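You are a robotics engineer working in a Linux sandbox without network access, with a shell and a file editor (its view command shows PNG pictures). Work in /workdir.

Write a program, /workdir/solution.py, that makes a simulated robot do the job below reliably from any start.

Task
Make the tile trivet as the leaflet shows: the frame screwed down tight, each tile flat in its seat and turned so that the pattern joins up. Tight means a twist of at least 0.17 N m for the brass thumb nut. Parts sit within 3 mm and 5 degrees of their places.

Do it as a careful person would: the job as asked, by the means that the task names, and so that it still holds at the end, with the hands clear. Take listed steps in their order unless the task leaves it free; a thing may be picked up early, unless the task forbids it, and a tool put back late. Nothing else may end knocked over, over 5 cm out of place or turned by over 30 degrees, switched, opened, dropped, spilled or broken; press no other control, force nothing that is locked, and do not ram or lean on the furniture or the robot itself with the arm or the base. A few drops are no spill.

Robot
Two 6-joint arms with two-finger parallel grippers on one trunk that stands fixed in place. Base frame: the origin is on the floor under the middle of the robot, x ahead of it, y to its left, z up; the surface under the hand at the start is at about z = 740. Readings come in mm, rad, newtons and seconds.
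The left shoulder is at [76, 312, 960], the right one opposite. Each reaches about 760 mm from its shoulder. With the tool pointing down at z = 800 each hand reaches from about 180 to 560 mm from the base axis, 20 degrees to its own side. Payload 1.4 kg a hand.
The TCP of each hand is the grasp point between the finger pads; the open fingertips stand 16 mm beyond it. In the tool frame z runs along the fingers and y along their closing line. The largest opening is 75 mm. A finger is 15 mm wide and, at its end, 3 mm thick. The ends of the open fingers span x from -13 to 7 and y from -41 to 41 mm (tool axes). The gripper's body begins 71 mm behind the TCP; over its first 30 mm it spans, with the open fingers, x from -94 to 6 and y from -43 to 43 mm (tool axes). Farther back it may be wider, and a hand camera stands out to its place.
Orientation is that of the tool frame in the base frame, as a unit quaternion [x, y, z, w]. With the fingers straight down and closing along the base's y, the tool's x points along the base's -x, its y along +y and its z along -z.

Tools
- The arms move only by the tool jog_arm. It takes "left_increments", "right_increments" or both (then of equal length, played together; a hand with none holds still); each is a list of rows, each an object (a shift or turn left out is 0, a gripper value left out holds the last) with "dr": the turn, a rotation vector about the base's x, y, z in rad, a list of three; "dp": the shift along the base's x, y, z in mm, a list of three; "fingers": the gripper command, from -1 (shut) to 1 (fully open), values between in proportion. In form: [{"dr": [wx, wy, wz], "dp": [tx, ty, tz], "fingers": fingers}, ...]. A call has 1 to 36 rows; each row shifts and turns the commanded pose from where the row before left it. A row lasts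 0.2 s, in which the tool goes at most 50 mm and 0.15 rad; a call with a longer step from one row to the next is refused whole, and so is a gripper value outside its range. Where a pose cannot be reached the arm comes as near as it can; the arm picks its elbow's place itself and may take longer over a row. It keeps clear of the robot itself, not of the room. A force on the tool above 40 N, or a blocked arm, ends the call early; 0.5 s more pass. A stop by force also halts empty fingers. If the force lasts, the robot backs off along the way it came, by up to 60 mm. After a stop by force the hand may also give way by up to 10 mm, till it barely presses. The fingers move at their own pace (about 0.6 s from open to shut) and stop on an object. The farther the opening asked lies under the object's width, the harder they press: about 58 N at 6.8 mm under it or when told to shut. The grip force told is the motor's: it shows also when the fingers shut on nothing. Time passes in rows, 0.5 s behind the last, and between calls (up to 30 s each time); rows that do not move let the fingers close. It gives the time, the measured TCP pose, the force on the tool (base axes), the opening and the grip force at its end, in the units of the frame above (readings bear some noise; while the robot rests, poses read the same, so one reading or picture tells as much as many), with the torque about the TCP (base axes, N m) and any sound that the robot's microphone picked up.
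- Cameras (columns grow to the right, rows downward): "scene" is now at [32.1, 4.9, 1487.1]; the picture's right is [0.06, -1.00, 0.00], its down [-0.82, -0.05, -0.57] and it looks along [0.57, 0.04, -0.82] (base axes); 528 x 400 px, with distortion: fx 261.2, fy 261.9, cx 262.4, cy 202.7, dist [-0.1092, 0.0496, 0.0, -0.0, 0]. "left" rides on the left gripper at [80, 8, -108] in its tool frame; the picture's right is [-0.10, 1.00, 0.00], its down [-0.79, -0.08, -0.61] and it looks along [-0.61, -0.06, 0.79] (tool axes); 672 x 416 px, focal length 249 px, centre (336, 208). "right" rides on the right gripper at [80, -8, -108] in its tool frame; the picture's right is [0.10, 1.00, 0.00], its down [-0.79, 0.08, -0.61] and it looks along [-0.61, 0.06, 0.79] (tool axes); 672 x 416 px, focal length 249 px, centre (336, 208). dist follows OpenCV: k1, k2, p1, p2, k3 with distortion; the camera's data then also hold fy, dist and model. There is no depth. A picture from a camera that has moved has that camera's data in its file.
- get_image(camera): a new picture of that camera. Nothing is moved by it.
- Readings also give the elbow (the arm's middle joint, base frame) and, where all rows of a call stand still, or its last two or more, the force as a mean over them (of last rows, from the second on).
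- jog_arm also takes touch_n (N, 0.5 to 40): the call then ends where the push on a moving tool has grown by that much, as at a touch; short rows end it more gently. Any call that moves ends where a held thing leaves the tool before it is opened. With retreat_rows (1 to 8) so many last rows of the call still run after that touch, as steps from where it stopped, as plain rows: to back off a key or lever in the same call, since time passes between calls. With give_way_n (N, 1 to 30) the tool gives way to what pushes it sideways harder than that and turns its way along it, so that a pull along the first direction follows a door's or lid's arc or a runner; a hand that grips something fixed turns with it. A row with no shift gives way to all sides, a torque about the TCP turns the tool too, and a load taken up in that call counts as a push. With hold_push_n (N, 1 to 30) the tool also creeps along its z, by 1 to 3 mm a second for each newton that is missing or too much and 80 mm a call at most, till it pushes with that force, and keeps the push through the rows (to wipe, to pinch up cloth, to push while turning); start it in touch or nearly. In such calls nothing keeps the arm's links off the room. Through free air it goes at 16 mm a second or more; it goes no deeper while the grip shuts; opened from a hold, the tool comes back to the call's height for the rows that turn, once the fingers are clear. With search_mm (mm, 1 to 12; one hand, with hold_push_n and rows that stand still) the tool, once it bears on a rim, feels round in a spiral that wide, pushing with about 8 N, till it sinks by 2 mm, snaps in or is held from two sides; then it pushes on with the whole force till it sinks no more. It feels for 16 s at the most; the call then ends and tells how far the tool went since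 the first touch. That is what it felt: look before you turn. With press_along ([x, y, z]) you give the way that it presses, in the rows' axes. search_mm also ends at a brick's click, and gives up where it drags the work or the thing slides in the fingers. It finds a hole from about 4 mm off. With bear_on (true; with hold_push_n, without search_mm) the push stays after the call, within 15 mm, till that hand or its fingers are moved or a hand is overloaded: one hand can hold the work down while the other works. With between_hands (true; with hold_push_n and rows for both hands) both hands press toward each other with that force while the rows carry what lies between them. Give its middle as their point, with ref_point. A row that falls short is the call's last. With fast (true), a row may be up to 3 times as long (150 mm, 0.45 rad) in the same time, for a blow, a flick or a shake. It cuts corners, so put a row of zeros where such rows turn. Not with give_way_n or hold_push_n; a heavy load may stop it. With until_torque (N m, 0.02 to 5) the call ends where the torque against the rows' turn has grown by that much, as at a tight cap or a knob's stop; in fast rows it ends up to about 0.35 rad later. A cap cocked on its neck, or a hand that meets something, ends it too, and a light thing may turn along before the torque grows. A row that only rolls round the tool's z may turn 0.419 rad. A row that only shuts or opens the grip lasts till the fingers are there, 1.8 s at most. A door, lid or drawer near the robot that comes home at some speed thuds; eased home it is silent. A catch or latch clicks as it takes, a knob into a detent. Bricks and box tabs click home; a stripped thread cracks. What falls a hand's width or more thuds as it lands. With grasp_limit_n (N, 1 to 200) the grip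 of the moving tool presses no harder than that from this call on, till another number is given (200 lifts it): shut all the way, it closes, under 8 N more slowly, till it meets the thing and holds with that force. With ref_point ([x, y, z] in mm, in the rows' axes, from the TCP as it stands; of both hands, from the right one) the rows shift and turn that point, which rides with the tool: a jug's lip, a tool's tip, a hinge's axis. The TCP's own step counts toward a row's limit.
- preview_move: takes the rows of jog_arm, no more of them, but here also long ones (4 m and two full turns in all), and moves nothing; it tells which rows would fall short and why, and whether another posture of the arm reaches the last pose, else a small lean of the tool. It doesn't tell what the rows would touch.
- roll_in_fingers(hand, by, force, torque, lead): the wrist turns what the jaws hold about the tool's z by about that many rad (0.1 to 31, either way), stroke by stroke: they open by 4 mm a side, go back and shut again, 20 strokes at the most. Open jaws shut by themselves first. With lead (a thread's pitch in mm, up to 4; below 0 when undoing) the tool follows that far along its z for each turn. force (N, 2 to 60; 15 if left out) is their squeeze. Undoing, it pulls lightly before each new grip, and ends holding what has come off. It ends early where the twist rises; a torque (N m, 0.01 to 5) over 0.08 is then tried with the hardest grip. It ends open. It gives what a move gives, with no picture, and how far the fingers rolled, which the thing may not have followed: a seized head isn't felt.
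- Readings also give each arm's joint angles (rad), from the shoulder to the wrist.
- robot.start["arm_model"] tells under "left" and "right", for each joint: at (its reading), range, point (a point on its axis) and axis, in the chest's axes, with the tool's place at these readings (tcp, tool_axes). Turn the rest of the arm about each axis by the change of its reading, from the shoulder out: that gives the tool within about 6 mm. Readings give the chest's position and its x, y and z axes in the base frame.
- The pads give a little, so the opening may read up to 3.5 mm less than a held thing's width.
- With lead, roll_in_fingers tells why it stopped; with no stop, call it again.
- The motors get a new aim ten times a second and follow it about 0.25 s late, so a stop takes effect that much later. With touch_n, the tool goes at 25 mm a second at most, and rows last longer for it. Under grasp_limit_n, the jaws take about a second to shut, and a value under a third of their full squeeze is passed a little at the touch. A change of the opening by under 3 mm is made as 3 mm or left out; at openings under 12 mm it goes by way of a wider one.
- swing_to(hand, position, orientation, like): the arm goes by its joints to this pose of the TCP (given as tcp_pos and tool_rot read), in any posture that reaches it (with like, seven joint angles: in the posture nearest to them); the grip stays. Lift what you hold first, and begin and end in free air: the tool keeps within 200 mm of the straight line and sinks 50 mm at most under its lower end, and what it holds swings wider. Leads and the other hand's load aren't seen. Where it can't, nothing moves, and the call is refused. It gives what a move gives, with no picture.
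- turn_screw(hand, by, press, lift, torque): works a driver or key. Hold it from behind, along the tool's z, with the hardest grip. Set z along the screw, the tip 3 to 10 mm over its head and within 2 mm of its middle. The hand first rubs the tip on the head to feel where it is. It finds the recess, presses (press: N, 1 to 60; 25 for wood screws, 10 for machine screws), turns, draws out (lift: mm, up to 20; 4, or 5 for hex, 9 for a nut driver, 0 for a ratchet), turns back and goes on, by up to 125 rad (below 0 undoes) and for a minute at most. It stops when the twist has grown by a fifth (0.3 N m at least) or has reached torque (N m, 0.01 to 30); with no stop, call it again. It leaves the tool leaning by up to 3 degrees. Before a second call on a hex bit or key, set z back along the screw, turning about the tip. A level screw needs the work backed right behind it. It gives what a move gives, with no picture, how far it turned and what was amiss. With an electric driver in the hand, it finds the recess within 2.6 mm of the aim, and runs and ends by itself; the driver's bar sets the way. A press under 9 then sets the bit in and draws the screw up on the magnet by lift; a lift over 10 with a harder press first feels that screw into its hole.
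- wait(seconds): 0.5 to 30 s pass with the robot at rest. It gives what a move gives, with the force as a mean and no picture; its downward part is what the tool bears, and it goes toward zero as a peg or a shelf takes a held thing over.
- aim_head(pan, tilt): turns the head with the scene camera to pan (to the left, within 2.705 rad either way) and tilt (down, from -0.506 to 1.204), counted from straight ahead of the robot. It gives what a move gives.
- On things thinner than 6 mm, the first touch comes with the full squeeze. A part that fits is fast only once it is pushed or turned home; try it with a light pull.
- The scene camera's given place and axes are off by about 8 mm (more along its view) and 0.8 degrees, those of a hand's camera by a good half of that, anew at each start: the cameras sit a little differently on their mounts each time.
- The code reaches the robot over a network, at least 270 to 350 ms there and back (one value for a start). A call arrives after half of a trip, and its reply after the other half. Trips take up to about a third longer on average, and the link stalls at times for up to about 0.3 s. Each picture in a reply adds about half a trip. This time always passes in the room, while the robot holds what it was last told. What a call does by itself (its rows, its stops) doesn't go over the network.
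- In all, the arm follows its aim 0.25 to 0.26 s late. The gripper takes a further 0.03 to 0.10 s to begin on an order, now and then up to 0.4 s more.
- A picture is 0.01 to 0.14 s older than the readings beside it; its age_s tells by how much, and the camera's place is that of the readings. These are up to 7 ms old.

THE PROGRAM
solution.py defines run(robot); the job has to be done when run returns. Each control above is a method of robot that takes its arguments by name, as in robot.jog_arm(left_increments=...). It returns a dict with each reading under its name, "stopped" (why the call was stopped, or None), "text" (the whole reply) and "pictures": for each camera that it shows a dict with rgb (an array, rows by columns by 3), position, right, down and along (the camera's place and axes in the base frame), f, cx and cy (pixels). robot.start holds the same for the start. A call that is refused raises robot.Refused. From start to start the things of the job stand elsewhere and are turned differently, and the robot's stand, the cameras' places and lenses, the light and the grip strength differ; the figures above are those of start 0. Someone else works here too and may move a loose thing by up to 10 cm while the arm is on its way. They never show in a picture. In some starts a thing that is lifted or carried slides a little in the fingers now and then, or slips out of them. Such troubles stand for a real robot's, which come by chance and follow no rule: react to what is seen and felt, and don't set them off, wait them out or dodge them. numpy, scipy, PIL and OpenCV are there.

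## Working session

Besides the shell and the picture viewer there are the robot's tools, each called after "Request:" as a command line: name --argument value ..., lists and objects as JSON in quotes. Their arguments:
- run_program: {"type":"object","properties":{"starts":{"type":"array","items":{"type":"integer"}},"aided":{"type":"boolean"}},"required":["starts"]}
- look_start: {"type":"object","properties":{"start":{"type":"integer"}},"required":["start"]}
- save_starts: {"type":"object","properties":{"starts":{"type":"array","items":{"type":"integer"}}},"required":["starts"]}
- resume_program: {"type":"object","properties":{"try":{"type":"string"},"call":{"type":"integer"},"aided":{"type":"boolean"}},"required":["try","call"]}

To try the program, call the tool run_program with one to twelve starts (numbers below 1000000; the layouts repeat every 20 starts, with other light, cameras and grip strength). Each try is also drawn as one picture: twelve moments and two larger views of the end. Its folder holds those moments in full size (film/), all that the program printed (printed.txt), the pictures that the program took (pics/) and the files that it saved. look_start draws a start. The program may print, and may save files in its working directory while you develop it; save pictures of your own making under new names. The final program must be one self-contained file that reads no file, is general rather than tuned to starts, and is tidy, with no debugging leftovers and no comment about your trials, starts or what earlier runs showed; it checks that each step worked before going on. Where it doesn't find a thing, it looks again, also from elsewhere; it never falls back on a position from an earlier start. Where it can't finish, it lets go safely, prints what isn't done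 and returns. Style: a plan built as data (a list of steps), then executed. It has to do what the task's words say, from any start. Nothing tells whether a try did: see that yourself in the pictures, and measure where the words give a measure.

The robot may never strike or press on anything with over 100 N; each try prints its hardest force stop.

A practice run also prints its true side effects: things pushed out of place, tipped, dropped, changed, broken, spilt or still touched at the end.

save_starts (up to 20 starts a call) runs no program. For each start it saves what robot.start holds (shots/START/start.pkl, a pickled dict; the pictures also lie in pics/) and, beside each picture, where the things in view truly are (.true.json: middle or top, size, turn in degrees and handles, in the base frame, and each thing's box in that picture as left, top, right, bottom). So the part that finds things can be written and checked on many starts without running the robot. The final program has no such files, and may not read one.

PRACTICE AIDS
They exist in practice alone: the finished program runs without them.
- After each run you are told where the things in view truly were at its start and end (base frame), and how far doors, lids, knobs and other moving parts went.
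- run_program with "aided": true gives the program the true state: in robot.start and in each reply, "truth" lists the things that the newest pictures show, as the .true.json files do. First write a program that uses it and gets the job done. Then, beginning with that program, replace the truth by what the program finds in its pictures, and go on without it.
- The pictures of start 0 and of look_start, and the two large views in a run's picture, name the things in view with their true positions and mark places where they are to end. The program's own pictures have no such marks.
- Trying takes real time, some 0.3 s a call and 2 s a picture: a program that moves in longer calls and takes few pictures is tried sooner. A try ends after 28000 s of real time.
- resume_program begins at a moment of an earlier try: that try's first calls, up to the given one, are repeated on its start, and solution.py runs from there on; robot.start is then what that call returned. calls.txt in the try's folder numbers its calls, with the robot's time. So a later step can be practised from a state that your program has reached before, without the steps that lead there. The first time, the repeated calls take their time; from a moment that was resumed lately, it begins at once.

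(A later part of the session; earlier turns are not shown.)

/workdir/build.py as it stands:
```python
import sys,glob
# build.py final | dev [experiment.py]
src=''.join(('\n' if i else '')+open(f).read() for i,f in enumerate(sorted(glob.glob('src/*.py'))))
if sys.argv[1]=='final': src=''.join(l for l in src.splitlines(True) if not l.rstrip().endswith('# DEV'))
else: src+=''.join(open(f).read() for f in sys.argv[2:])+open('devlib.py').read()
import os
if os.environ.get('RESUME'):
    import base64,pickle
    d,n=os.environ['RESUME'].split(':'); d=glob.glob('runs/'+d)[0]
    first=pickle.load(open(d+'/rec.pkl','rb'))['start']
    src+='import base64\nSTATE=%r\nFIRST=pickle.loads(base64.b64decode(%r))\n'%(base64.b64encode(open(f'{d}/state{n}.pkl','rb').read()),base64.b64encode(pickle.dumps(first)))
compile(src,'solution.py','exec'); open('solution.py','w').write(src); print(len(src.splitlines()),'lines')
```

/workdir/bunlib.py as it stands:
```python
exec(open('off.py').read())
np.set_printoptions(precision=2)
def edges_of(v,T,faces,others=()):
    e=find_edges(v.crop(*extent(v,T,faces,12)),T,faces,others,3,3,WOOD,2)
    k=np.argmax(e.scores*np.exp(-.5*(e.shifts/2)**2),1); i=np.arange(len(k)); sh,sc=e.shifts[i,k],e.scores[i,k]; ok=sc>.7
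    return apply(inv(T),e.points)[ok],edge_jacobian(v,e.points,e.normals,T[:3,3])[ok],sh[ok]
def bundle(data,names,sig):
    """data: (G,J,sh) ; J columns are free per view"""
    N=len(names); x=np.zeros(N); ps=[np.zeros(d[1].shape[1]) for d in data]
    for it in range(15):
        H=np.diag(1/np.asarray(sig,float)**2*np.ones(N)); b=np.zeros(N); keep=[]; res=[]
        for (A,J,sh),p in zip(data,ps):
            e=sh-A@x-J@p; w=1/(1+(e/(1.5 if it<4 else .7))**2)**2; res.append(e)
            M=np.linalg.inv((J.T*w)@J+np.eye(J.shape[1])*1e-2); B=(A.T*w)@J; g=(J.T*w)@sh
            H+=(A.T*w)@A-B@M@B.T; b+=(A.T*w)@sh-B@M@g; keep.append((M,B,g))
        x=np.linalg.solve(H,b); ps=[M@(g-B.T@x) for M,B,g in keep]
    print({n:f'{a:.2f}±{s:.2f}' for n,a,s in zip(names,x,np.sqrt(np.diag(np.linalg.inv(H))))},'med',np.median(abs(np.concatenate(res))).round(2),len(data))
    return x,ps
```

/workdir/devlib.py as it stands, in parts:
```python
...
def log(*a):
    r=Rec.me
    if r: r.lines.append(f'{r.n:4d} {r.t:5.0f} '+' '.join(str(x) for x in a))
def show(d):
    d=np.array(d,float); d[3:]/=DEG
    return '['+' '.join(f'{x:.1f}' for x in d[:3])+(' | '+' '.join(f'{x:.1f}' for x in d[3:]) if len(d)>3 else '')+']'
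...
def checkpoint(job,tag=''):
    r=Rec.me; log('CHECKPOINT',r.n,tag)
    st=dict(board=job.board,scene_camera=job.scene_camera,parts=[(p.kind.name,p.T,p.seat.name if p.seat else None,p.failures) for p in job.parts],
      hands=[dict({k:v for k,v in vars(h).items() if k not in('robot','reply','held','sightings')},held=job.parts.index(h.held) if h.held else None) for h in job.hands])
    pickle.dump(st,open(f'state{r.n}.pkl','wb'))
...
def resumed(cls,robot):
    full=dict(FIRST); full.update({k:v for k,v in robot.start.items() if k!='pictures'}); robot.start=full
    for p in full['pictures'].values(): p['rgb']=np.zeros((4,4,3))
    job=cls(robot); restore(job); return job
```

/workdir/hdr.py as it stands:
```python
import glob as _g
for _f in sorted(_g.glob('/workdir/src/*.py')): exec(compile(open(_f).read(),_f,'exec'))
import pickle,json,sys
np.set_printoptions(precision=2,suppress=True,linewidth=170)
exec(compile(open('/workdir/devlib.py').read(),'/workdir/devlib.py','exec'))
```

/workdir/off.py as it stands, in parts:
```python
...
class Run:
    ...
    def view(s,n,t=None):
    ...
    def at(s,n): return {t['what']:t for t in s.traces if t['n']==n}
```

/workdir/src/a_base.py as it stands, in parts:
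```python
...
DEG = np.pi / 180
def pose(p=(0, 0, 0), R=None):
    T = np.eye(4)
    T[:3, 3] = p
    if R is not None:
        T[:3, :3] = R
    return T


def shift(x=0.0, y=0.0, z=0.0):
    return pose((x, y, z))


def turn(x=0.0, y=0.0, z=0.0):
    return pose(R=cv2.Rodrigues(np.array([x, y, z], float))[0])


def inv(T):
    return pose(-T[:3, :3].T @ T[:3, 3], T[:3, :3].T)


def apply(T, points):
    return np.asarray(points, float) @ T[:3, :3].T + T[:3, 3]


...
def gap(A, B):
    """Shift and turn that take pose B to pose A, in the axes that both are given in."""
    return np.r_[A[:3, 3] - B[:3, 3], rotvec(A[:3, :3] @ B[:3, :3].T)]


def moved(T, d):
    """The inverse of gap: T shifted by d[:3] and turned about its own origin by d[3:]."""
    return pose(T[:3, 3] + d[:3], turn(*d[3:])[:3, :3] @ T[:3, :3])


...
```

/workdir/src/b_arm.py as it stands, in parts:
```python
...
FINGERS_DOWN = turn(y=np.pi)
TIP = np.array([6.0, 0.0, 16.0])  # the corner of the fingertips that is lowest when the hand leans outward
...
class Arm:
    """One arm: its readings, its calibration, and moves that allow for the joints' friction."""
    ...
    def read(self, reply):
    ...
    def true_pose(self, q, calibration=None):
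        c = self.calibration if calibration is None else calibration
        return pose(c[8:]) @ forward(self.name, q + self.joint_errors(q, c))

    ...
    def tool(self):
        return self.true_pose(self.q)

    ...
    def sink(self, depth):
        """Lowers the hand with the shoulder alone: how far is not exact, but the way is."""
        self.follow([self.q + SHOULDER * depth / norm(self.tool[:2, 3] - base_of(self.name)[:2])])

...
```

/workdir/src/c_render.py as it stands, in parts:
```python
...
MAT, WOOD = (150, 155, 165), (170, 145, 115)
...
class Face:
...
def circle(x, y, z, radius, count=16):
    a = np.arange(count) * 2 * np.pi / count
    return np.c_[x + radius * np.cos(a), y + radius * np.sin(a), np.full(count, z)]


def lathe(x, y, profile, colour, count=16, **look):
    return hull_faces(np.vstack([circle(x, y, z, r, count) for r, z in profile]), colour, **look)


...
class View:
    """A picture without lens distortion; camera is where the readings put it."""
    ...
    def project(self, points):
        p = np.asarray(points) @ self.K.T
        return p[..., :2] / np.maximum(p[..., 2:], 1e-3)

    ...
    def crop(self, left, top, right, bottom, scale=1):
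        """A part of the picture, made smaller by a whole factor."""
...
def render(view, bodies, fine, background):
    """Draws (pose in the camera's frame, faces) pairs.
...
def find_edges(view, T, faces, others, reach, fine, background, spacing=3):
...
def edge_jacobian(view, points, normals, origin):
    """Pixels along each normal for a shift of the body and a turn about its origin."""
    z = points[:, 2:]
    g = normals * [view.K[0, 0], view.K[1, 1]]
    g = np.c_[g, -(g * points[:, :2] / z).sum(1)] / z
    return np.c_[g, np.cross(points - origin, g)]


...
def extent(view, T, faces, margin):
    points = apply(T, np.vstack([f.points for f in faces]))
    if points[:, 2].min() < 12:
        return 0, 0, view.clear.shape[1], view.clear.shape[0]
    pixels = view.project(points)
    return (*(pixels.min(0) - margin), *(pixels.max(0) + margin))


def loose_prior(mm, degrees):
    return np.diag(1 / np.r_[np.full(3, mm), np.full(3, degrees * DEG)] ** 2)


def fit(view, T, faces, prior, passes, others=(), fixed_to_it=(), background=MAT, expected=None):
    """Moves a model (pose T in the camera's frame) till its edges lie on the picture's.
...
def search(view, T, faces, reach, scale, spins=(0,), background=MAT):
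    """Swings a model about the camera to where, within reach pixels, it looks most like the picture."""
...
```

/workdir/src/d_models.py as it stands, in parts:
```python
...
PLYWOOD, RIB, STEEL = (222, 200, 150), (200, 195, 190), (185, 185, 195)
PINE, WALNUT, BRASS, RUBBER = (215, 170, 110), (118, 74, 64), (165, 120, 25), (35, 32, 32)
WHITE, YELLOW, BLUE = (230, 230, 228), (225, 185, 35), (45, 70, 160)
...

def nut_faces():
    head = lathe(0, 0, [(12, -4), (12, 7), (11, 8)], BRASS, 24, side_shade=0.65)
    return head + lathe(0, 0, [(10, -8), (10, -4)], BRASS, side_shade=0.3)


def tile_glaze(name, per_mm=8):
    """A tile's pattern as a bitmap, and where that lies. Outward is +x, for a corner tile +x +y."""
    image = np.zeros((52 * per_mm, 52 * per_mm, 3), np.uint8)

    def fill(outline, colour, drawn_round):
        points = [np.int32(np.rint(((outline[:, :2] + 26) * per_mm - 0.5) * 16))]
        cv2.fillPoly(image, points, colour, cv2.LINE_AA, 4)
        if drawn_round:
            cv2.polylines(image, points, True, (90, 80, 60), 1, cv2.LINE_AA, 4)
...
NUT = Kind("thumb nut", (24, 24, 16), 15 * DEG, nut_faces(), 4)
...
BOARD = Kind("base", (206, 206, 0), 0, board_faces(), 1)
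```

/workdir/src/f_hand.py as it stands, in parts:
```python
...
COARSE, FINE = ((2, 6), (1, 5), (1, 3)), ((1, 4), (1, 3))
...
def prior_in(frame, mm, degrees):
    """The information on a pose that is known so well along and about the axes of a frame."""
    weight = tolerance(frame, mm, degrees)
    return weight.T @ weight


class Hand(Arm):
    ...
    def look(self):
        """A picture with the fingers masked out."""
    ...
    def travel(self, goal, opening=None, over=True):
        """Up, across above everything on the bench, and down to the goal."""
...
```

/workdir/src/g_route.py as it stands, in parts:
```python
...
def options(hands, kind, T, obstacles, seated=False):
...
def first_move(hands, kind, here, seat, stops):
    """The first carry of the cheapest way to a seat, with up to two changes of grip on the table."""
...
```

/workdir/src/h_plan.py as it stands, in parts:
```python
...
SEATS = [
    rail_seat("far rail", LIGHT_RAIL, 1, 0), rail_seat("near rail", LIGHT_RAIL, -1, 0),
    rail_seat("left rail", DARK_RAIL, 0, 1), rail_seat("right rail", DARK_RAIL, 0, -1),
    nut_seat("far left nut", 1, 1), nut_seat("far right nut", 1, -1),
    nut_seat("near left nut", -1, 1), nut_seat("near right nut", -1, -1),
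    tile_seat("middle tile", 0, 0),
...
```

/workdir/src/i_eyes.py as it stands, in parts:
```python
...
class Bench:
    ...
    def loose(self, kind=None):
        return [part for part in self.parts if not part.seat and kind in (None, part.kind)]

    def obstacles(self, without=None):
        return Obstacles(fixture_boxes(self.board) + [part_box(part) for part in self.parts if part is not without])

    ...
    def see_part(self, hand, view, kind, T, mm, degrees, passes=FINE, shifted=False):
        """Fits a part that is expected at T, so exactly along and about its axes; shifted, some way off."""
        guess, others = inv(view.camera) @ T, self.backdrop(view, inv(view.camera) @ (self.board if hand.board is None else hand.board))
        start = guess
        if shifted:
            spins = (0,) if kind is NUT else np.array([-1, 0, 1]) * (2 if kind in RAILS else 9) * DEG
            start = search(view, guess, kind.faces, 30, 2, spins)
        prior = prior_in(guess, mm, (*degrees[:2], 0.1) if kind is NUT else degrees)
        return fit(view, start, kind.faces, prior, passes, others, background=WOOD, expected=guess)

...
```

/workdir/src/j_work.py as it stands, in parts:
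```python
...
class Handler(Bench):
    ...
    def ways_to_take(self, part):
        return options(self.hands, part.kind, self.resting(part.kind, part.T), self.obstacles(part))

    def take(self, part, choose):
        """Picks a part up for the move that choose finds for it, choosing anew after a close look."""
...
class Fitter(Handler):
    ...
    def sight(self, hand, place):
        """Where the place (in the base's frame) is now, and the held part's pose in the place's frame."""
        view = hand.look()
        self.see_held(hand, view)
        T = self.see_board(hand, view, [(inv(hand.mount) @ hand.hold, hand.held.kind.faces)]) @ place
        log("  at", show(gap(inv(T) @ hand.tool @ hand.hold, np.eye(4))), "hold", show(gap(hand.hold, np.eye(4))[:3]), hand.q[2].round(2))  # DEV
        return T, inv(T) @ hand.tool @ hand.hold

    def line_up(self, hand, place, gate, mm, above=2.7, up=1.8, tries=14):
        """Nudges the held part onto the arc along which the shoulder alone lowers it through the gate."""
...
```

Request:
resume_program --try "013_start0" --call 146

```text
start 0: the program ran to its end; ended at 355 s after 42 calls; force stops 0; side effects: none; picture: runs/016_start0/film.png
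truly, at the start (base frame, mm): light frame rail middle [533.0, -143.0, 760.0], turned 0.0 degrees; light frame rail middle [533.0, -255.0, 760.0], turned 0.0 degrees; dark frame rail middle [533.0, -199.0, 760.0], turned 0.0 degrees; dark frame rail middle [533.0, -311.0, 760.0], turned 0.0 degrees; middle tile middle [466.0, 195.0, 754.0], turned 91.0 degrees; edge tile middle [364.0, 341.0, 746.0], turned -4.0 degrees; edge tile middle [505.0, 303.0, 754.0], turned -94.0 degrees; edge tile middle [530.0, 208.0, 754.0], turned -178.0 degrees; edge tile middle [631.0, 179.0, 754.0], turned -75.0 degrees; corner tile middle [528.0, 480.0, 752.0], turned -139.0 degrees; corner tile middle [490.0, 392.0, 754.0], turned -80.0 degrees; corner tile middle [691.0, 287.0, 754.0], turned 180.0 degrees; corner tile middle [574.0, 368.0, 754.0], turned -9.0 degrees; brass thumb nut middle [441.0, -407.0, 756.0], turned -55.0 degrees; brass thumb nut middle [512.0, -416.0, 756.0], turned 60.0 degrees; brass thumb nut middle [590.0, -398.0, 756.0], turned 38.0 degrees
truly, at the end (base frame, mm): light frame rail middle [441.0, 25.0, 763.0], turned 90.0 degrees; light frame rail middle [624.0, 25.0, 763.0], turned 90.0 degrees; dark frame rail middle [531.0, -67.0, 763.0], turned 0.0 degrees; dark frame rail middle [533.0, 116.0, 763.0], turned 0.0 degrees; middle tile middle [466.0, 195.0, 754.0], turned 91.0 degrees; edge tile middle [364.0, 341.0, 746.0], turned -4.0 degrees; edge tile middle [505.0, 303.0, 754.0], turned -95.0 degrees; edge tile middle [530.0, 208.0, 754.0], turned -178.0 degrees; edge tile middle [631.0, 179.0, 754.0], turned -75.0 degrees; corner tile middle [528.0, 480.0, 752.0], turned -139.0 degrees; corner tile middle [490.0, 392.0, 754.0], turned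 -80.0 degrees; corner tile middle [691.0, 287.0, 754.0], turned 180.0 degrees; corner tile middle [574.0, 368.0, 754.0], turned -9.0 degrees; brass thumb nut middle [470.0, -36.0, 769.0], turned -60.0 degrees; trivet base middle [532.0, 25.0, 763.0], turned -90.0 degrees; grey work board middle [573.0, 25.0, 747.0], turned -90.0 degrees
calls 42 time 354.8 cpu 3
```

```bash
cd /workdir; cut -c1-200 runs/016_start0/log.txt | tail -22
cat > zoom.py <<'E'
# zoom.py run what half scale cols n... : crops centred on the fitted thing
exec(open('off.py').read())
r=Run(sys.argv[1]); what=sys.argv[2]; half=float(sys.argv[3]); size=int(sys.argv[4]); cols=int(sys.argv[5]); ims=[]
for t in r.traces:
    if t['what']==what and (len(sys.argv)<7 or str(t['n']) in sys.argv[6:]):
        v=r.view(t['n'],t); c=v.project(t['T'][:3,3]); h=half*249/t['T'][2,3]; k=size/2/h
        M=np.array([[k,0,size/2-k*c[0]],[0,k,size/2-k*c[1]]]); im=cv2.warpAffine(v.rgb,M,(size,size),flags=cv2.INTER_LANCZOS4)
        im=np.ascontiguousarray((255*(im.clip(0,255)/255)**.75)[...,::-1].astype(np.uint8))
        if os.environ.get('PTS') and t['px'] is not None:
            for p,hh in zip(t['px'].astype(float),t['hits']): cv2.circle(im,tuple(int(x) for x in M@[*p,1]),1,(0,220,0) if hh else (0,0,255),-1)
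        cv2.putText(im,f"{t['n']} {t['agree']:.2f}",(3,14),0,.5,(0,0,255),1); ims.append(im)
while len(ims)%cols: ims.append(ims[0]*0)
cv2.imwrite('v/o.png',np.vstack([np.hstack(ims[i:i+cols]) for i in range(0,len(ims),cols)]))
E
sed -i '2i import os' zoom.py; python3 zoom.py 016_start0 part 20 240 5
```

```text
  24   310   weak board 0.58 708
  24   310   weak part 0.24 124
  24   310 0 0 [-51.4 -55.9 8.0 | -0.0 -0.1 30.0] 0.24193548387096775
  26   316   weak part 0.28 143
  26   316 0 15 [-52.4 -55.8 8.2 | -0.0 -0.0 30.0] 0.27972027972027974
  28   322   weak part 0.3 123
  28   322 0 30 [-52.6 -52.3 8.0 | 0.1 0.1 30.0] 0.3008130081300813
  30   326   weak part 0.34 177
  30   326 0 30 [-52.7 -51.6 7.6 | -0.0 0.2 30.0] 0.3446327683615819
  32   331   weak part 0.33 128
  32   331 0 45 [-56.0 -56.4 8.8 | 0.0 0.1 30.0] 0.328125
  34   335   weak part 0.3 168
  34   335 0 45 [-51.1 -50.4 7.1 | 0.1 0.0 30.0] 0.30357142857142855
  36   340   weak part 0.32 110
  36   340 40 35 [-54.6 -60.7 7.5 | -0.2 0.1 30.0] 0.3181818181818182
  38   345   weak part 0.18 170
  38   345 -40 35 [-57.1 -49.7 7.5 | -0.1 0.1 30.0] 0.17647058823529413
  40   350   weak part 0.28 145
  40   350 0 50 [-52.8 -52.8 8.2 | 0.2 0.0 30.0] 0.27586206896551724
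  42   355   weak part 0.29 96
  42   355 0 10 [-52.9 -52.3 8.1 | -0.0 0.1 30.0] 0.2916666666666667
  42   355 cpu 3
```

View /workdir/v/o.png

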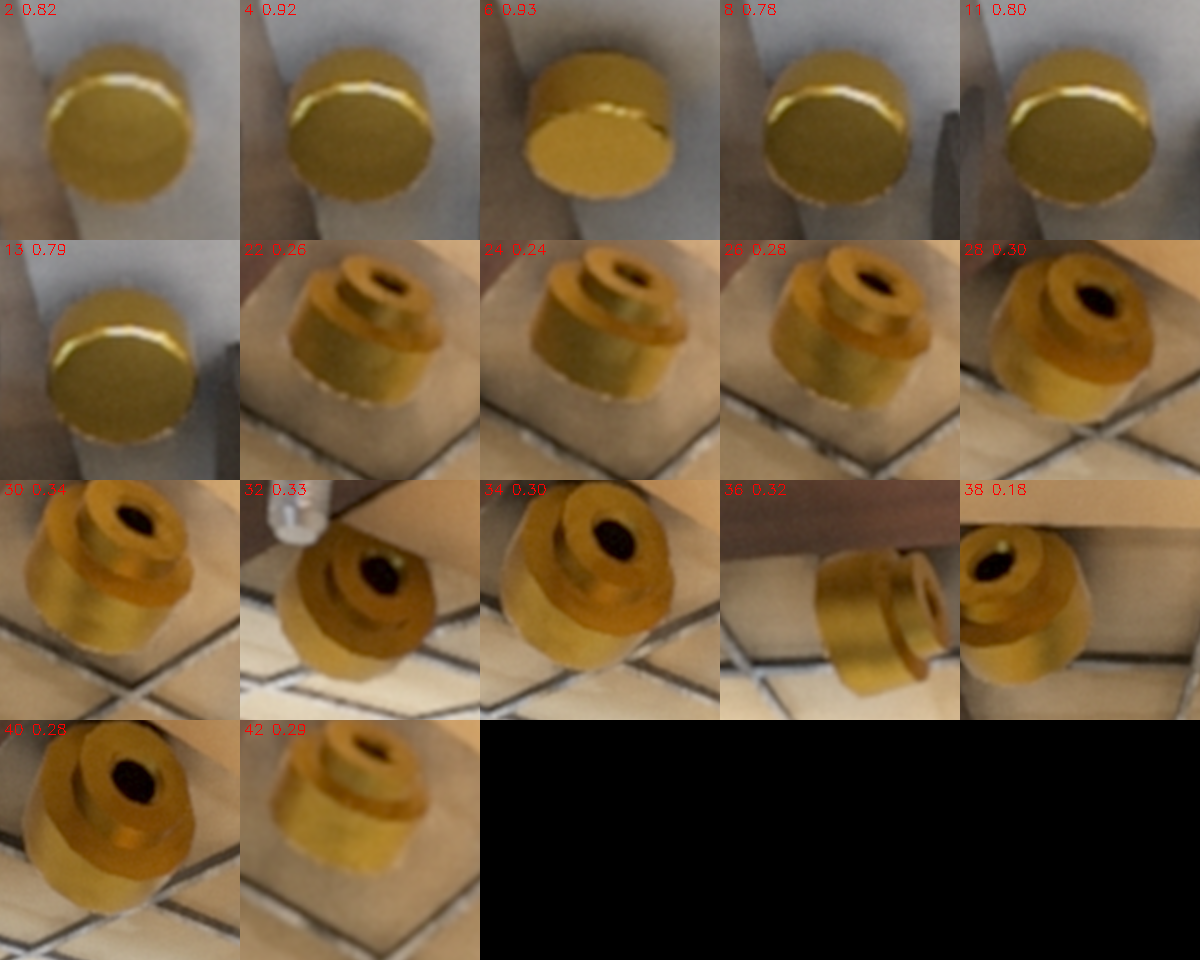

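```bash
cd /workdir; cut -c1-200 runs/016_start0/log.txt | head -14; python3 - <<'E'
exec(open('off.py').read())
r=Run('016_start0')
st=pickle.load(open('runs/013_start0/state146.pkl','rb')); 
class R: start=None
h=Arm.__new__(Arm); h.name='right'; h.calibration=st['hands'][1]['calibration']
for n,name,q0,c,q1,e in r.R['moves'][:16]:
    T=h.true_pose(q1)@pose(TIP); print(n,show(gap(T,FINGERS_DOWN)),r.calls[n-1][2]['right_opening'],r.calls[n-1][2]['right_contact_force'],q1)
E
```

```text
   0     0 TAKE thumb nut right lean0 side0 az-15 tip[-6.   0.  -2.5] final cost3.3
   2   267   with right lean0 side0 az-15 tip[-6.   0.  -2.5] final cost3.3 [451.0 -399.1 748.2 | -0.2 -0.4 -0.0]
   4   270   tip off [4.2 -0.1 -0.4 | 4.4 15.5 0.1]
   6   272   tip off [-5.8 2.9 12.6 | 0.8 -17.5 0.9]
   8   276   tip off [2.4 -2.7 0.7 | -5.9 1.0 -0.1]
  11   279   tip off [2.2 2.6 0.6 | 0.2 0.0 0.3]
  13   281   tip off [1.4 -1.7 -0.4 | 0.2 0.1 0.0]
  14   284   closed 22.6 58.0
  16   286   hold off [0.3 0.1 1.2 | -0.4 -1.3 0.0] 22.6
  16   286 CHECKPOINT 16 held
  22   305   board again 0.55
  22   305   weak board 0.58 747
  22   305   weak part 0.26 121
  22   305 0 0 [-54.5 -56.8 7.8 | -0.0 -0.0 30.0] 0.256198347107438
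1 [442.9 -391.4 797.0 | -0.2 0.1 -15.4] 38.4 [-0.8, 0.3, -0.5] [-0.3  0.7  1.5  0.9  0.  -0. ]
3 [444.1 -396.8 762.9 | -0.2 -0.2 -14.9] 38.4 [-1.0, 1.1, -1.3] [-0.3  0.8  1.5  0.8  0.  -0. ]
5 [439.4 -395.6 762.6 | -2.5 -16.1 -14.8] 38.4 [-0.4, -0.1, -0.1] [-0.3  0.5  2.   0.3  0.  -0. ]
7 [446.3 -399.0 749.2 | -5.8 0.8 -15.1] 38.4 [0.6, -0.8, 0.2] [-0.3  0.8  1.5  0.8 -0.1  0. ]
9 [446.3 -396.7 748.4 | -0.9 0.3 -14.9] 38.4 [1.9, -0.7, 0.5] [-0.3  0.8  1.5  0.8  0.  -0. ]
10 [446.6 -395.7 748.3 | 0.1 0.2 -14.7] 38.4 [1.0, -0.3, 0.3] [-0.3  0.8  1.5  0.8  0.  -0. ]
12 [445.4 -398.5 748.2 | 0.1 0.2 -15.0] 38.4 [-1.3, -0.3, 0.1] [-0.3  0.8  1.5  0.8  0.  -0. ]
14 [445.4 -398.5 748.2 | 0.1 0.2 -15.0] 22.6 [0.9, 0.1, 0.1] [-0.3  0.8  1.5  0.8  0.  -0. ]
15 [445.1 -397.7 762.7 | 0.1 0.1 -14.9] 22.6 [0.9, 0.2, -1.0] [-0.3  0.8  1.5  0.8  0.  -0. ]
17 [468.9 -29.2 769.9 | -0.8 2.5 30.3] 22.6 [-8.2, -5.4, 12.1] [0.6 1.4 0.4 1.4 0.  0. ]
18 [475.2 -25.5 770.5 | -0.3 0.8 30.1] 22.6 [-1.0, -0.7, 11.1] [0.6 1.3 0.4 1.3 0.  0. ]
19 [475.9 -37.9 767.0 | -1.9 1.9 29.6] 54.2 [0.2, -2.3, 10.2] [0.6 1.4 0.4 1.4 0.  0. ]
20 [462.5 -47.2 770.6 | -3.0 5.3 29.4] 54.6 [5.2, 3.5, 5.5] [0.6 1.3 0.4 1.4 0.  0. ]
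21 [468.7 -31.1 765.3 | -0.9 2.9 33.5] 74.4 [4.8, 2.8, 8.8] [ 0.6  1.4  0.4  1.4  0.  -0. ]
23 [472.0 -28.7 767.4 | -0.6 2.1 33.5] 74.7 [3.8, 2.6, 10.0] [ 0.6  1.4  0.4  1.4  0.  -0. ]
25 [492.7 -17.1 772.0 | 4.1 -14.5 33.3] 74.7 [-1.1, 0.0, 0.3] [ 0.6  1.   1.2  0.7  0.  -0. ]
```

```bash
cd /workdir; cat > nutcal.py <<'E'
exec(open('bunlib.py').read())
def nutf(R=12,H=-3,r=7,c=1,top=8,bot=-8,n=24,flat=False):
    f=lathe(0,0,[(R,H),(R,top-c),(R-c,top)],BRASS,n,side_shade=1 if flat else .8)+lathe(0,0,[(r,bot),(r,H)],BRASS,16,side_shade=1 if flat else .6)
    return f+[Face(circle(0,0,bot-.05,3.1),np.array([0,0,-1.]),np.float32((20,15,10)))]
r=Run('016_start0'); ims=[]
ns=[22,24,26,28,30,32,34,36,38,40,42]
from scipy.optimize import minimize
best=None
n0=30; v=r.view(n0); B=r.at(n0)['board']['T']; f=nutf()
for yaw in range(0,360,20):
    T=B@shift(-58,-58,12)@turn(z=yaw*DEG)@turn(y=np.pi/2)
    T=search(v,T,f,30,1); F=fit(v,T,f,loose_prior(5,15),COARSE,[(B,BOARD.faces)])
    if best is None or F.agree>best.agree: best=F
P=inv(B)@best.T; print(best.agree,P[:3,3],P[:3,2])
data=[]
for n in ns:
    v=r.view(n); B=r.at(n)['board']['T']; T=search(v,B@P,f,24,1)
    F=fit(v,T,f,loose_prior(3,5),COARSE,[(B,BOARD.faces)]); Q=inv(B)@F.T; print(n,round(F.agree,2),Q[:3,3],Q[:3,2])
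    c=v.project(F.T[:3,3]); h=20*249/F.T[2,3]; k=120/h
    big=View(None,np.array([[k,0,120-k*c[0]],[0,k,120-k*c[1]],[0,0,1]])@v.K,None,np.ones((240,240),bool))
    im=cv2.warpAffine(v.rgb,np.array([[k,0,120-k*c[0]],[0,k,120-k*c[1]]]),(240,240),flags=cv2.INTER_LANCZOS4); im=255*(im.clip(0,255)/255)**.75
    D,_,_=render(big,[(F.T,f)],1,MAT); im[cv2.Canny(D.astype(np.uint8),30,60)>0]=(0,255,0); ims.append(im)
ims.append(ims[0]*0); cv2.imwrite('v/o.png',np.vstack([np.hstack(ims[i:i+4]) for i in (0,4,8)])[...,::-1].astype(np.uint8))
E
python3 nutcal.py
```

```text
0.7407407407407407 [-57.41 -58.3    9.04] [-0.87 -0.43  0.23]
22 0.62 [-58.11 -59.35   5.94] [-0.97 -0.23  0.07]
24 0.66 [-55.86 -57.63   5.17] [-0.95 -0.32  0.06]
26 0.53 [-56.33 -57.91   5.77] [-0.92 -0.3   0.25]
28 0.63 [-56.04 -57.52   8.42] [-0.91 -0.38  0.15]
30 0.74 [-56.97 -58.11   8.72] [-0.87 -0.43  0.23]
32 0.6 [-57.75 -58.73  10.97] [-0.82 -0.55  0.14]
34 0.68 [-57.11 -58.73   9.75] [-0.93 -0.34  0.15]
36 0.4 [-59.26 -57.17   9.5 ] [-0.92 -0.37  0.11]
38 0.51 [-56.56 -59.91   8.86] [-0.91 -0.3   0.29]
40 0.6 [-57.42 -59.36  10.17] [-0.95 -0.28  0.16]
42 0.69 [-55.6  -57.6    4.57] [-0.92 -0.32  0.2 ]
```

View /workdir/v/o.png

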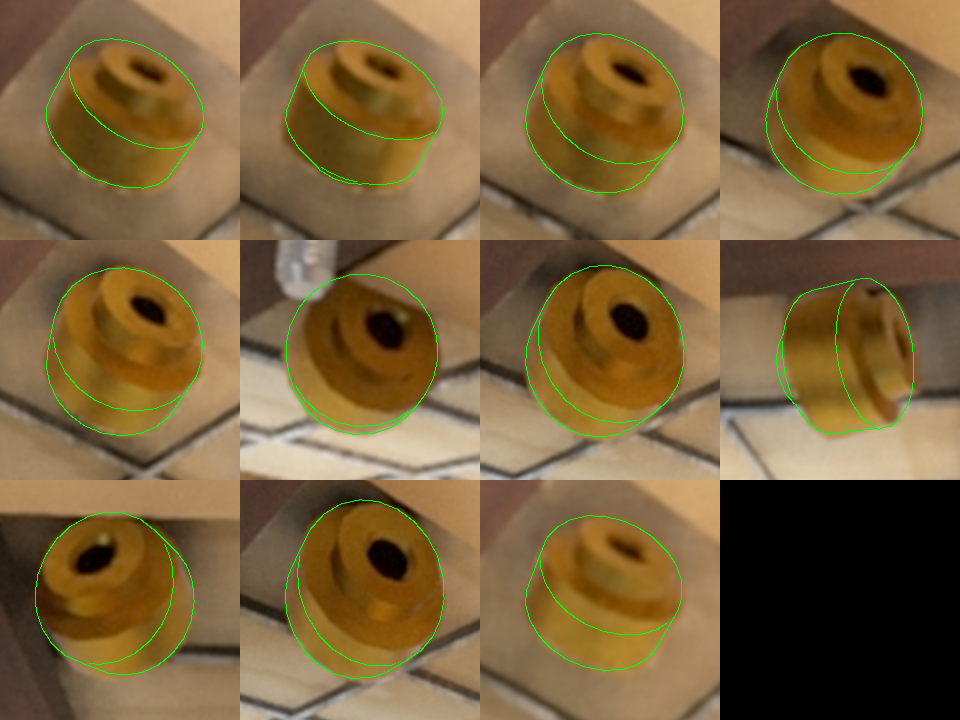

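```bash
cd /workdir; cat > nutcal.py <<'E'
exec(open('bunlib.py').read())
def nutf(R=12,H=-3,r=7,top=8,bot=-8,c=.8,n=24):
    f=lathe(0,0,[(R,H),(R,top-c),(R-c,top)],BRASS,n,side_shade=1)+lathe(0,0,[(r,bot),(r,H)],BRASS,16,side_shade=1)
    for x in f:
        if x.normal[2]<-.99: x.colour=np.float32((150,85,15))
    return f+[Face(circle(0,0,bot-.05,3.1),np.array([0,0,-1.]),np.float32((20,15,10)))]
r=Run('016_start0')
ns=[22,24,26,28,30,34,38,40,42]
V={n:r.view(n) for n in ns}; Bs={}
st=pickle.load(open('runs/013_start0/state146.pkl','rb'))
P=shift(-58,-58.5,12)@turn(z=np.arctan2(.36,.92))@turn(y=np.pi/2); s=np.array([12,-3,7,8,-8.])
for it in range(8):
    f=nutf(*s); rows=[]; rhs=[]
    for n in ns:
        v=V[n]; B=r.at(n)['board']['T']; T=B@P
        e=find_edges(v.crop(*extent(v,T,f,14)),T,f,[(B,BOARD.faces)],5 if it<3 else 3,3,MAT,2)
        k=np.argmax(e.scores*np.exp(-.5*(e.shifts/3)**2),1); i=np.arange(len(k)); sh,sc=e.shifts[i,k],e.scores[i,k]; ok=sc>.7
        L=apply(inv(T),e.points)[ok]; J=edge_jacobian(v,e.points,e.normals,T[:3,3])[ok]; g=J[:,:3]@T[:3,:3]; rad=np.hypot(L[:,0],L[:,1]); gr=(g[:,:2]*L[:,:2]).sum(1)/rad
        A=np.c_[gr*(rad>9.5),g[:,2]*(abs(L[:,2]-s[1])<1.5),gr*((rad<9.5)&(rad>5)),g[:,2]*(L[:,2]>s[3]-2.5),g[:,2]*(L[:,2]<s[4]+1.5)]
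        rows.append(np.c_[A,J[:,:3]@B[:3,:3],J[:,3:]@B[:3,:3]]); rhs.append(sh[ok])
    A=np.vstack(rows); b=np.concatenate(rhs); x=np.zeros(11); W=np.diag(1/np.r_[2,2,2,2,.01,5,5,5,.2,.2,.2]**2)
    for j in range(10):
        w=1/(1+((b-A@x)/(2 if it<3 else .8))**2)**2; x=np.linalg.solve((A.T*w)@A+W,(A.T*w)@b)
    s+=x[:5]; P=moved(P,x[5:]); print(s,P[:3,3],P[:3,2],len(b),np.median(abs(b)).round(2))
ims=[]
for n in ns:
    v=V[n]; T=r.at(n)['board']['T']@P
    c=v.project(T[:3,3]); h=20*249/T[2,3]; k=120/h
    big=View(None,np.array([[k,0,120-k*c[0]],[0,k,120-k*c[1]],[0,0,1]])@v.K,None,np.ones((240,240),bool))
    im=cv2.warpAffine(v.rgb,np.array([[k,0,120-k*c[0]],[0,k,120-k*c[1]]]),(240,240),flags=cv2.INTER_LANCZOS4); im=255*(im.clip(0,255)/255)**.75
    D,_,_=render(big,[(T,f)],1,MAT); im[cv2.Canny(D.astype(np.uint8),30,60)>0]=(0,255,0); ims.append(im)
ims.append(ims[0]*0); cv2.imwrite('v/o.png',np.vstack([np.hstack(ims[i:i+5]) for i in (0,5)])[...,::-1].astype(np.uint8))
E
python3 nutcal.py
```

```text
[11.48 -6.45  9.05  6.31 -8.  ] [-56.69 -58.11  12.51] [0.84 0.5  0.21] 505 1.78
[11.84 -7.09 12.17  6.17 -8.  ] [-56.55 -58.12  13.04] [0.9 0.3 0.3] 596 1.77
[11.51 -7.81 11.56  6.16 -8.  ] [-56.2  -58.68  12.43] [0.94 0.28 0.19] 679 1.1
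[11.43 -7.78 10.28  6.77 -8.  ] [-57.03 -58.7   12.52] [0.94 0.29 0.19] 635 1.06
[11.59 -7.71  8.54  7.01 -8.  ] [-57.28 -58.91  12.33] [0.94 0.28 0.19] 611 0.68
[11.65 -7.48  6.83  7.3  -8.  ] [-57.55 -59.12  12.15] [0.94 0.28 0.18] 609 0.56
[11.73 -7.1   3.74  7.92 -8.  ] [-58.12 -59.58  11.82] [0.95 0.26 0.15] 626 0.5
[11.83 -6.93  3.67  8.33 -8.  ] [-58.3  -59.7   11.31] [0.96 0.25 0.13] 691 0.49
```

View /workdir/v/o.png

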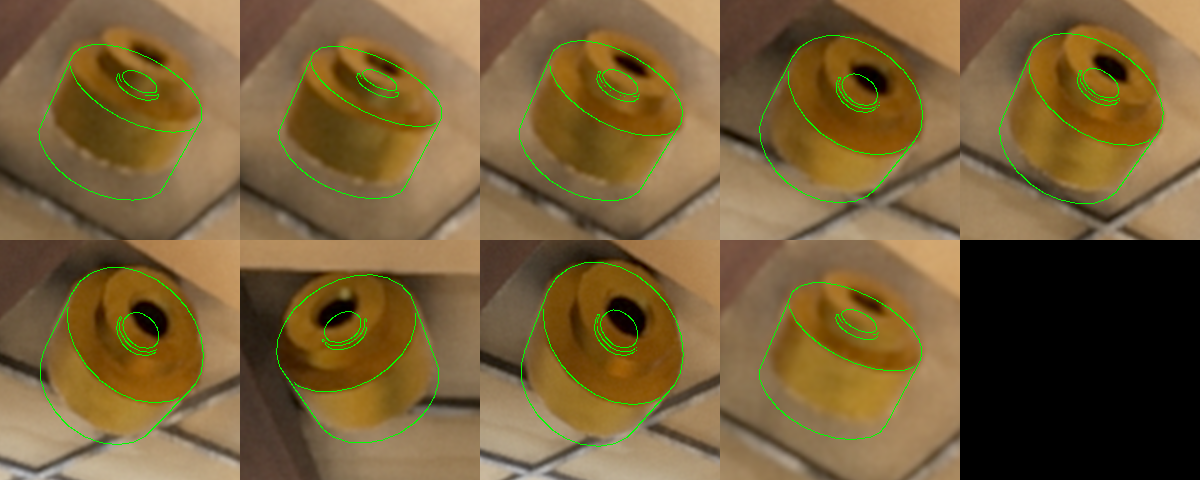

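```bash
cd /workdir; sed -i 's/^P=shift(-58,-58.5,12).*/P=shift(-58.3,-59.7,11.6)@turn(z=np.arctan2(.25,.96))@turn(y=np.pi\/2-.13)@shift(z=-3.6); s=np.array([11.8,-3.3,7,8,-8.])/; s/5 if it<3 else 3,3,MAT/3,3,MAT/; s/(2 if it<3 else .8)/(1.2 if it<3 else .8)/; s/np.r_\[2,2,2,2,.01/np.r_[.3,.3,.3,.3,.01/' nutcal.py; python3 nutcal.py
```

```text
[11.68 -3.81  7.08  7.23 -8.  ] [-61.69 -60.74  11.17] [0.96 0.25 0.11] 1166 0.77
[11.71 -3.84  7.13  7.1  -8.  ] [-61.69 -60.78  11.18] [0.96 0.25 0.11] 1194 0.49
[11.71 -3.85  7.11  7.12 -8.  ] [-61.7  -60.78  11.17] [0.96 0.25 0.11] 1212 0.48
[11.73 -3.9   7.02  6.99 -8.  ] [-61.64 -60.8   11.21] [0.96 0.24 0.11] 1207 0.48
[11.74 -3.93  7.01  6.94 -8.  ] [-61.56 -60.74  11.18] [0.96 0.25 0.11] 1200 0.46
[11.75 -3.92  7.03  6.92 -8.  ] [-61.52 -60.71  11.17] [0.96 0.25 0.12] 1184 0.45
[11.76 -3.93  7.03  6.87 -8.  ] [-61.48 -60.69  11.16] [0.96 0.25 0.12] 1186 0.45
[11.75 -3.93  7.01  6.87 -8.  ] [-61.5  -60.7   11.17] [0.96 0.25 0.12] 1166 0.43
```

View /workdir/v/o.png

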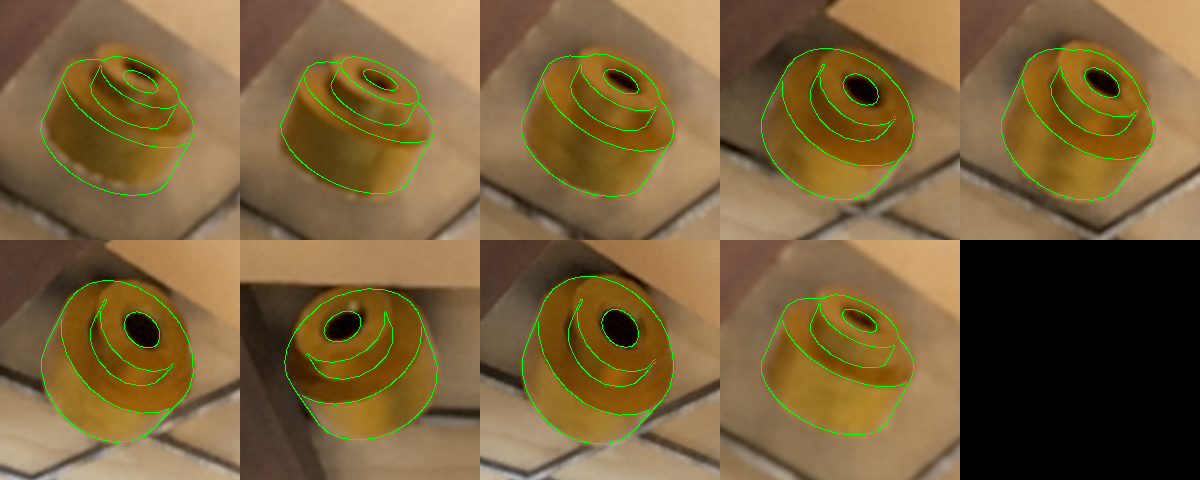

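```bash
cd /workdir; python3 - <<'E'
import json,glob
for s in range(20):
    seen={}
    for f in glob.glob(f'shots/{s}/pics/*.true.json'):
        d=json.load(open(f)); d=d if isinstance(d,list) else d.get('things',d)
        for t in d:
            if 'nut' in t['name']: seen[tuple(round(v/8) for v in t['centre'][:2])]=t
            if t['name']=='light frame rail': yr=max(t['centre'][1],locals().get('yr',-999) if locals().get('ys')==s else -999); ys=s
    yb=yr+168
    print(s,int(yb),' '.join(f"({t['centre'][0]:.0f},{t['centre'][1]-yb:.0f},{t['centre'][2]:.0f}{' T'+str(t['tilt']) if t['tilt'] else ''})" for t in seen.values()))
E
python3 - <<'E'
p='/workdir/src/d_models.py'; s=open(p).read()
old=s[s.index("def nut_faces"):s.index("def tile_glaze")]
s=s.replace(old,'''def nut_faces():
    faces = lathe(0, 0, [(11.75, -3), (11.75, 7.2), (11, 8)], BRASS, 24, side_shade=1)
    faces += lathe(0, 0, [(7, -8), (7, -3)], BRASS, side_shade=1)
    for face in faces:
        if face.normal[2] < -0.99:
            face.colour = face.colour * np.float32([0.95, 0.75, 0.6])
    return faces + [Face(circle(0, 0, -8.05, 3.1), np.array([0, 0, -1.0]), np.float32(RUBBER))]


''').replace("(165, 120, 25)","(140, 100, 25)")
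open(p,'w').write(s)
E
cat > t.py <<'E'
exec(open('off.py').read())
for rn in ('015_start0','016_start0'):
  r=Run(rn)
  for t in r.traces:
    if t['what'] in('part','held') and t['n']<20:
        v=r.view(t['n'],t); W=v.camera@t['T']; G=inv(v.camera)@pose(W[:3,3]); out=[]
        for pr in (((5,5,8),(.5,.5,.1)),((5,5,8),(8,8,.1))):
            f=fit(v,G,NUT.faces,prior_in(G,*pr),COARSE,background=MAT); out.append(show(gap(v.camera@f.T,np.eye(4)))+f' {f.agree:.2f}')
        print(t['n'],t['what'],*out)
E
python3 t.py
```

```text
0 25 (441,-432,756) (512,-441,756) (590,-423,756)
1 -75 (509,-440,756) (279,-435,748) (670,-354,756)
2 25 (349,-396,748) (399,-304,748) (597,-405,756)
3 -75 (495,-491,748) (402,-424,749 T10) (701,-359,756)
4 -75 (328,-405,748) (451,-418,756) (668,-335,756)
5 -75 (400,-383,748) (446,-486,748) (685,-344,756)
6 25 (305,-428,748) (510,-476,748) (673,-337,756)
7 -75 (349,-265,748) (289,-307,748) (595,-386,756)
8 25 (256,-424,748) (271,-321,748) (544,-376,756)
9 -75 (339,-495,748) (334,-349,748) (668,-296,756)
10 -25 (392,-482,748) (294,-260,748) (606,-458,748)
11 -25 (443,-493,748) (395,-375,751 T82) (535,-459,751 T82)
12 75 (401,-408,748) (399,-335,748) (679,-313,756)
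13 75 (399,-272,748) (373,-466,748) (662,-392,756)
14 -75 (297,-414,748) (384,-484,748) (672,-275,756)
15 75 (334,-356,748) (382,-504,748) (687,-283,756)
16 75 (505,-487,748) (332,-315,748) (612,-404,756)
17 75 (267,-412,748) (367,-324,748) (536,-455,749 T10)
18 25 (355,-463,748) (281,-275,748) (708,-351,756)
19 25 (327,-503,748) (479,-438,756) (575,-455,749 T10)
2 part [450.1 -398.7 750.5 | -0.1 -0.0 -0.0] 0.97 [450.1 -398.7 751.0 | -2.6 -7.1 -0.0] 0.98
4 part [449.2 -399.4 751.0 | -0.1 -0.0 0.0] 0.93 [449.4 -399.3 750.9 | 0.2 -1.9 0.0] 0.93
6 part [449.4 -399.5 751.4 | 0.0 0.0 0.0] 0.81 [449.2 -399.4 751.9 | 0.0 0.6 0.0] 0.82
9 part [449.5 -398.6 751.9 | -0.1 0.1 0.0] 0.85 [449.4 -398.6 752.1 | -1.1 1.6 0.0] 0.83
12 part [448.9 -398.3 752.4 | -0.1 0.2 0.0] 0.87 [448.0 -398.3 753.6 | -1.3 5.0 0.0] 0.90
15 held [448.9 -398.0 766.5 | 0.1 -0.0 0.0] 0.86 [448.5 -397.7 766.9 | 6.6 1.2 0.0] 0.80
17 held [450.4 -55.1 795.6 | 0.1 0.0 0.0] 0.94 [450.4 -55.0 795.5 | 6.3 3.6 -0.0] 0.92
19 held [448.0 -57.0 786.3 | 0.0 0.1 -0.0] 0.86 [447.4 -57.2 787.3 | 4.5 6.7 0.0] 0.86
2 part [449.6 -398.6 750.7 | -0.1 -0.0 -0.0] 0.98 [449.6 -398.8 750.9 | -2.9 -4.4 -0.0] 0.96
4 part [449.1 -399.3 751.2 | -0.0 -0.1 0.0] 0.97 [449.2 -399.3 751.2 | -0.3 -2.6 0.0] 0.97
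6 part [449.3 -399.4 753.8 | -0.3 -0.1 0.0] 0.96 [449.9 -399.7 753.2 | -3.4 -1.5 0.0] 0.98
8 part [449.5 -397.8 751.7 | -0.1 0.1 0.0] 0.93 [449.2 -397.8 752.1 | -0.4 2.0 0.0] 0.89
11 part [449.2 -399.7 751.7 | -0.1 0.1 0.0] 0.89 [449.0 -399.8 751.9 | -1.8 1.5 0.0] 0.93
13 part [449.1 -398.3 751.8 | 0.1 0.0 0.0] 0.92 [449.3 -398.3 751.8 | 0.6 -0.6 0.0] 0.89
16 held [448.2 -398.6 767.0 | 0.1 -0.0 -0.0] 0.87 [447.7 -398.4 767.5 | 4.3 2.1 -0.0] 0.89
```

```bash
cd /workdir; python3 - <<'E'
p='src/i_eyes.py'; s=open(p).read()
s=s.replace("""        prior = prior_in(guess, mm, (*degrees[:2], 0.1) if kind is NUT else degrees)
""","""        prior = prior_in(guess, mm, np.multiply(degrees, (0.1, 0.1, 0.01)) if kind is NUT else degrees)
""")
open(p,'w').write(s)
E
cat > e2.py <<'E'

def nut_truth(robot):
    return [(t['centre'],t['yaw'],t['tilt']) for t in robot.truth or [] if 'nut' in t['name'] and t['centre'][2]>762]
def experiment(robot):
    job=resumed(Fitter,robot)
    seat=SEATS[7]; kind=NUT
    hand=job.hands[1]
    there=options(job.hands,kind,job.board@seat.T,job.obstacles(),seated=True)
    there.cost[:,1:]=np.inf
    def choose(part): return first_move(job.hands,kind,job.ways_to_take(part),there,lambda: [])
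    part=min(job.loose(kind),key=lambda p: choose(p).cost)
    move=job.take(part,choose); hand=move.hand; place=inv(job.board)@move.end
    checkpoint(job,'held')
    hand.travel(job.board@place@shift(z=seat.entry+9)@inv(hand.hold))
    T=job.line_up(hand,place,shift(z=seat.entry),0.7)
    checkpoint(job,'lined up')
    for d in (4,3,3):
        hand.sink(d); job.sight(hand,place); log(hand.reply['right_contact_force'],nut_truth(robot))
    checkpoint(job,'down')
    for i in range(6):
        r=robot.roll_in_fingers(hand='right',by=6.28,lead=1.0); hand.read(r); log(r['text'][-600:] if i in(0,5) else r['text'][:200])
        hand.look(); log(nut_truth(robot),hand.tool[:3,3],hand.opening)
E
RESUME=013_start0:146 python3 build.py dev e2.py
```

```text
1735 lines
```

Request:
resume_program --try "013_start0" --call 146 --aided true

```text
start 0: the program ran to its end; ended at 418 s after 37 calls; force stops 0; side effects: none; picture: runs/017_start0/film.png
truly, at the start (base frame, mm): light frame rail middle [533.0, -143.0, 760.0], turned 0.0 degrees; light frame rail middle [533.0, -255.0, 760.0], turned 0.0 degrees; dark frame rail middle [533.0, -199.0, 760.0], turned 0.0 degrees; dark frame rail middle [533.0, -311.0, 760.0], turned 0.0 degrees; middle tile middle [466.0, 195.0, 754.0], turned 91.0 degrees; edge tile middle [364.0, 341.0, 746.0], turned -4.0 degrees; edge tile middle [505.0, 303.0, 754.0], turned -94.0 degrees; edge tile middle [530.0, 208.0, 754.0], turned -178.0 degrees; edge tile middle [631.0, 179.0, 754.0], turned -75.0 degrees; corner tile middle [528.0, 480.0, 752.0], turned -139.0 degrees; corner tile middle [490.0, 392.0, 754.0], turned -80.0 degrees; corner tile middle [691.0, 287.0, 754.0], turned 180.0 degrees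; corner tile middle [574.0, 368.0, 754.0], turned -9.0 degrees; brass thumb nut middle [441.0, -407.0, 756.0], turned -55.0 degrees; brass thumb nut middle [512.0, -416.0, 756.0], turned 60.0 degrees; brass thumb nut middle [590.0, -398.0, 756.0], turned 38.0 degrees
truly, at the end (base frame, mm): light frame rail middle [443.0, 26.0, 763.0], turned 90.0 degrees; light frame rail middle [625.0, 26.0, 763.0], turned 90.0 degrees; dark frame rail middle [534.0, -66.0, 763.0], turned 0.0 degrees; dark frame rail middle [534.0, 116.0, 763.0], turned 0.0 degrees; middle tile middle [466.0, 195.0, 754.0], turned 91.0 degrees; edge tile middle [364.0, 341.0, 746.0], turned -4.0 degrees; edge tile middle [505.0, 303.0, 754.0], turned -95.0 degrees; edge tile middle [530.0, 208.0, 754.0], turned -178.0 degrees; edge tile middle [631.0, 179.0, 754.0], turned -75.0 degrees; corner tile middle [528.0, 481.0, 752.0], turned -139.0 degrees; corner tile middle [490.0, 392.0, 754.0], turned -80.0 degrees; corner tile middle [691.0, 287.0, 754.0], turned 180.0 degrees; corner tile middle [574.0, 368.0, 754.0], turned -9.0 degrees; brass thumb nut middle [443.0, -65.0, 783.0], turned -143.0 degrees; trivet base middle [534.0, 26.0, 763.0], turned -90.0 degrees; grey work board middle [573.0, 25.0, 747.0], turned -90.0 degrees
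calls 37 time 417.5 cpu 2
```

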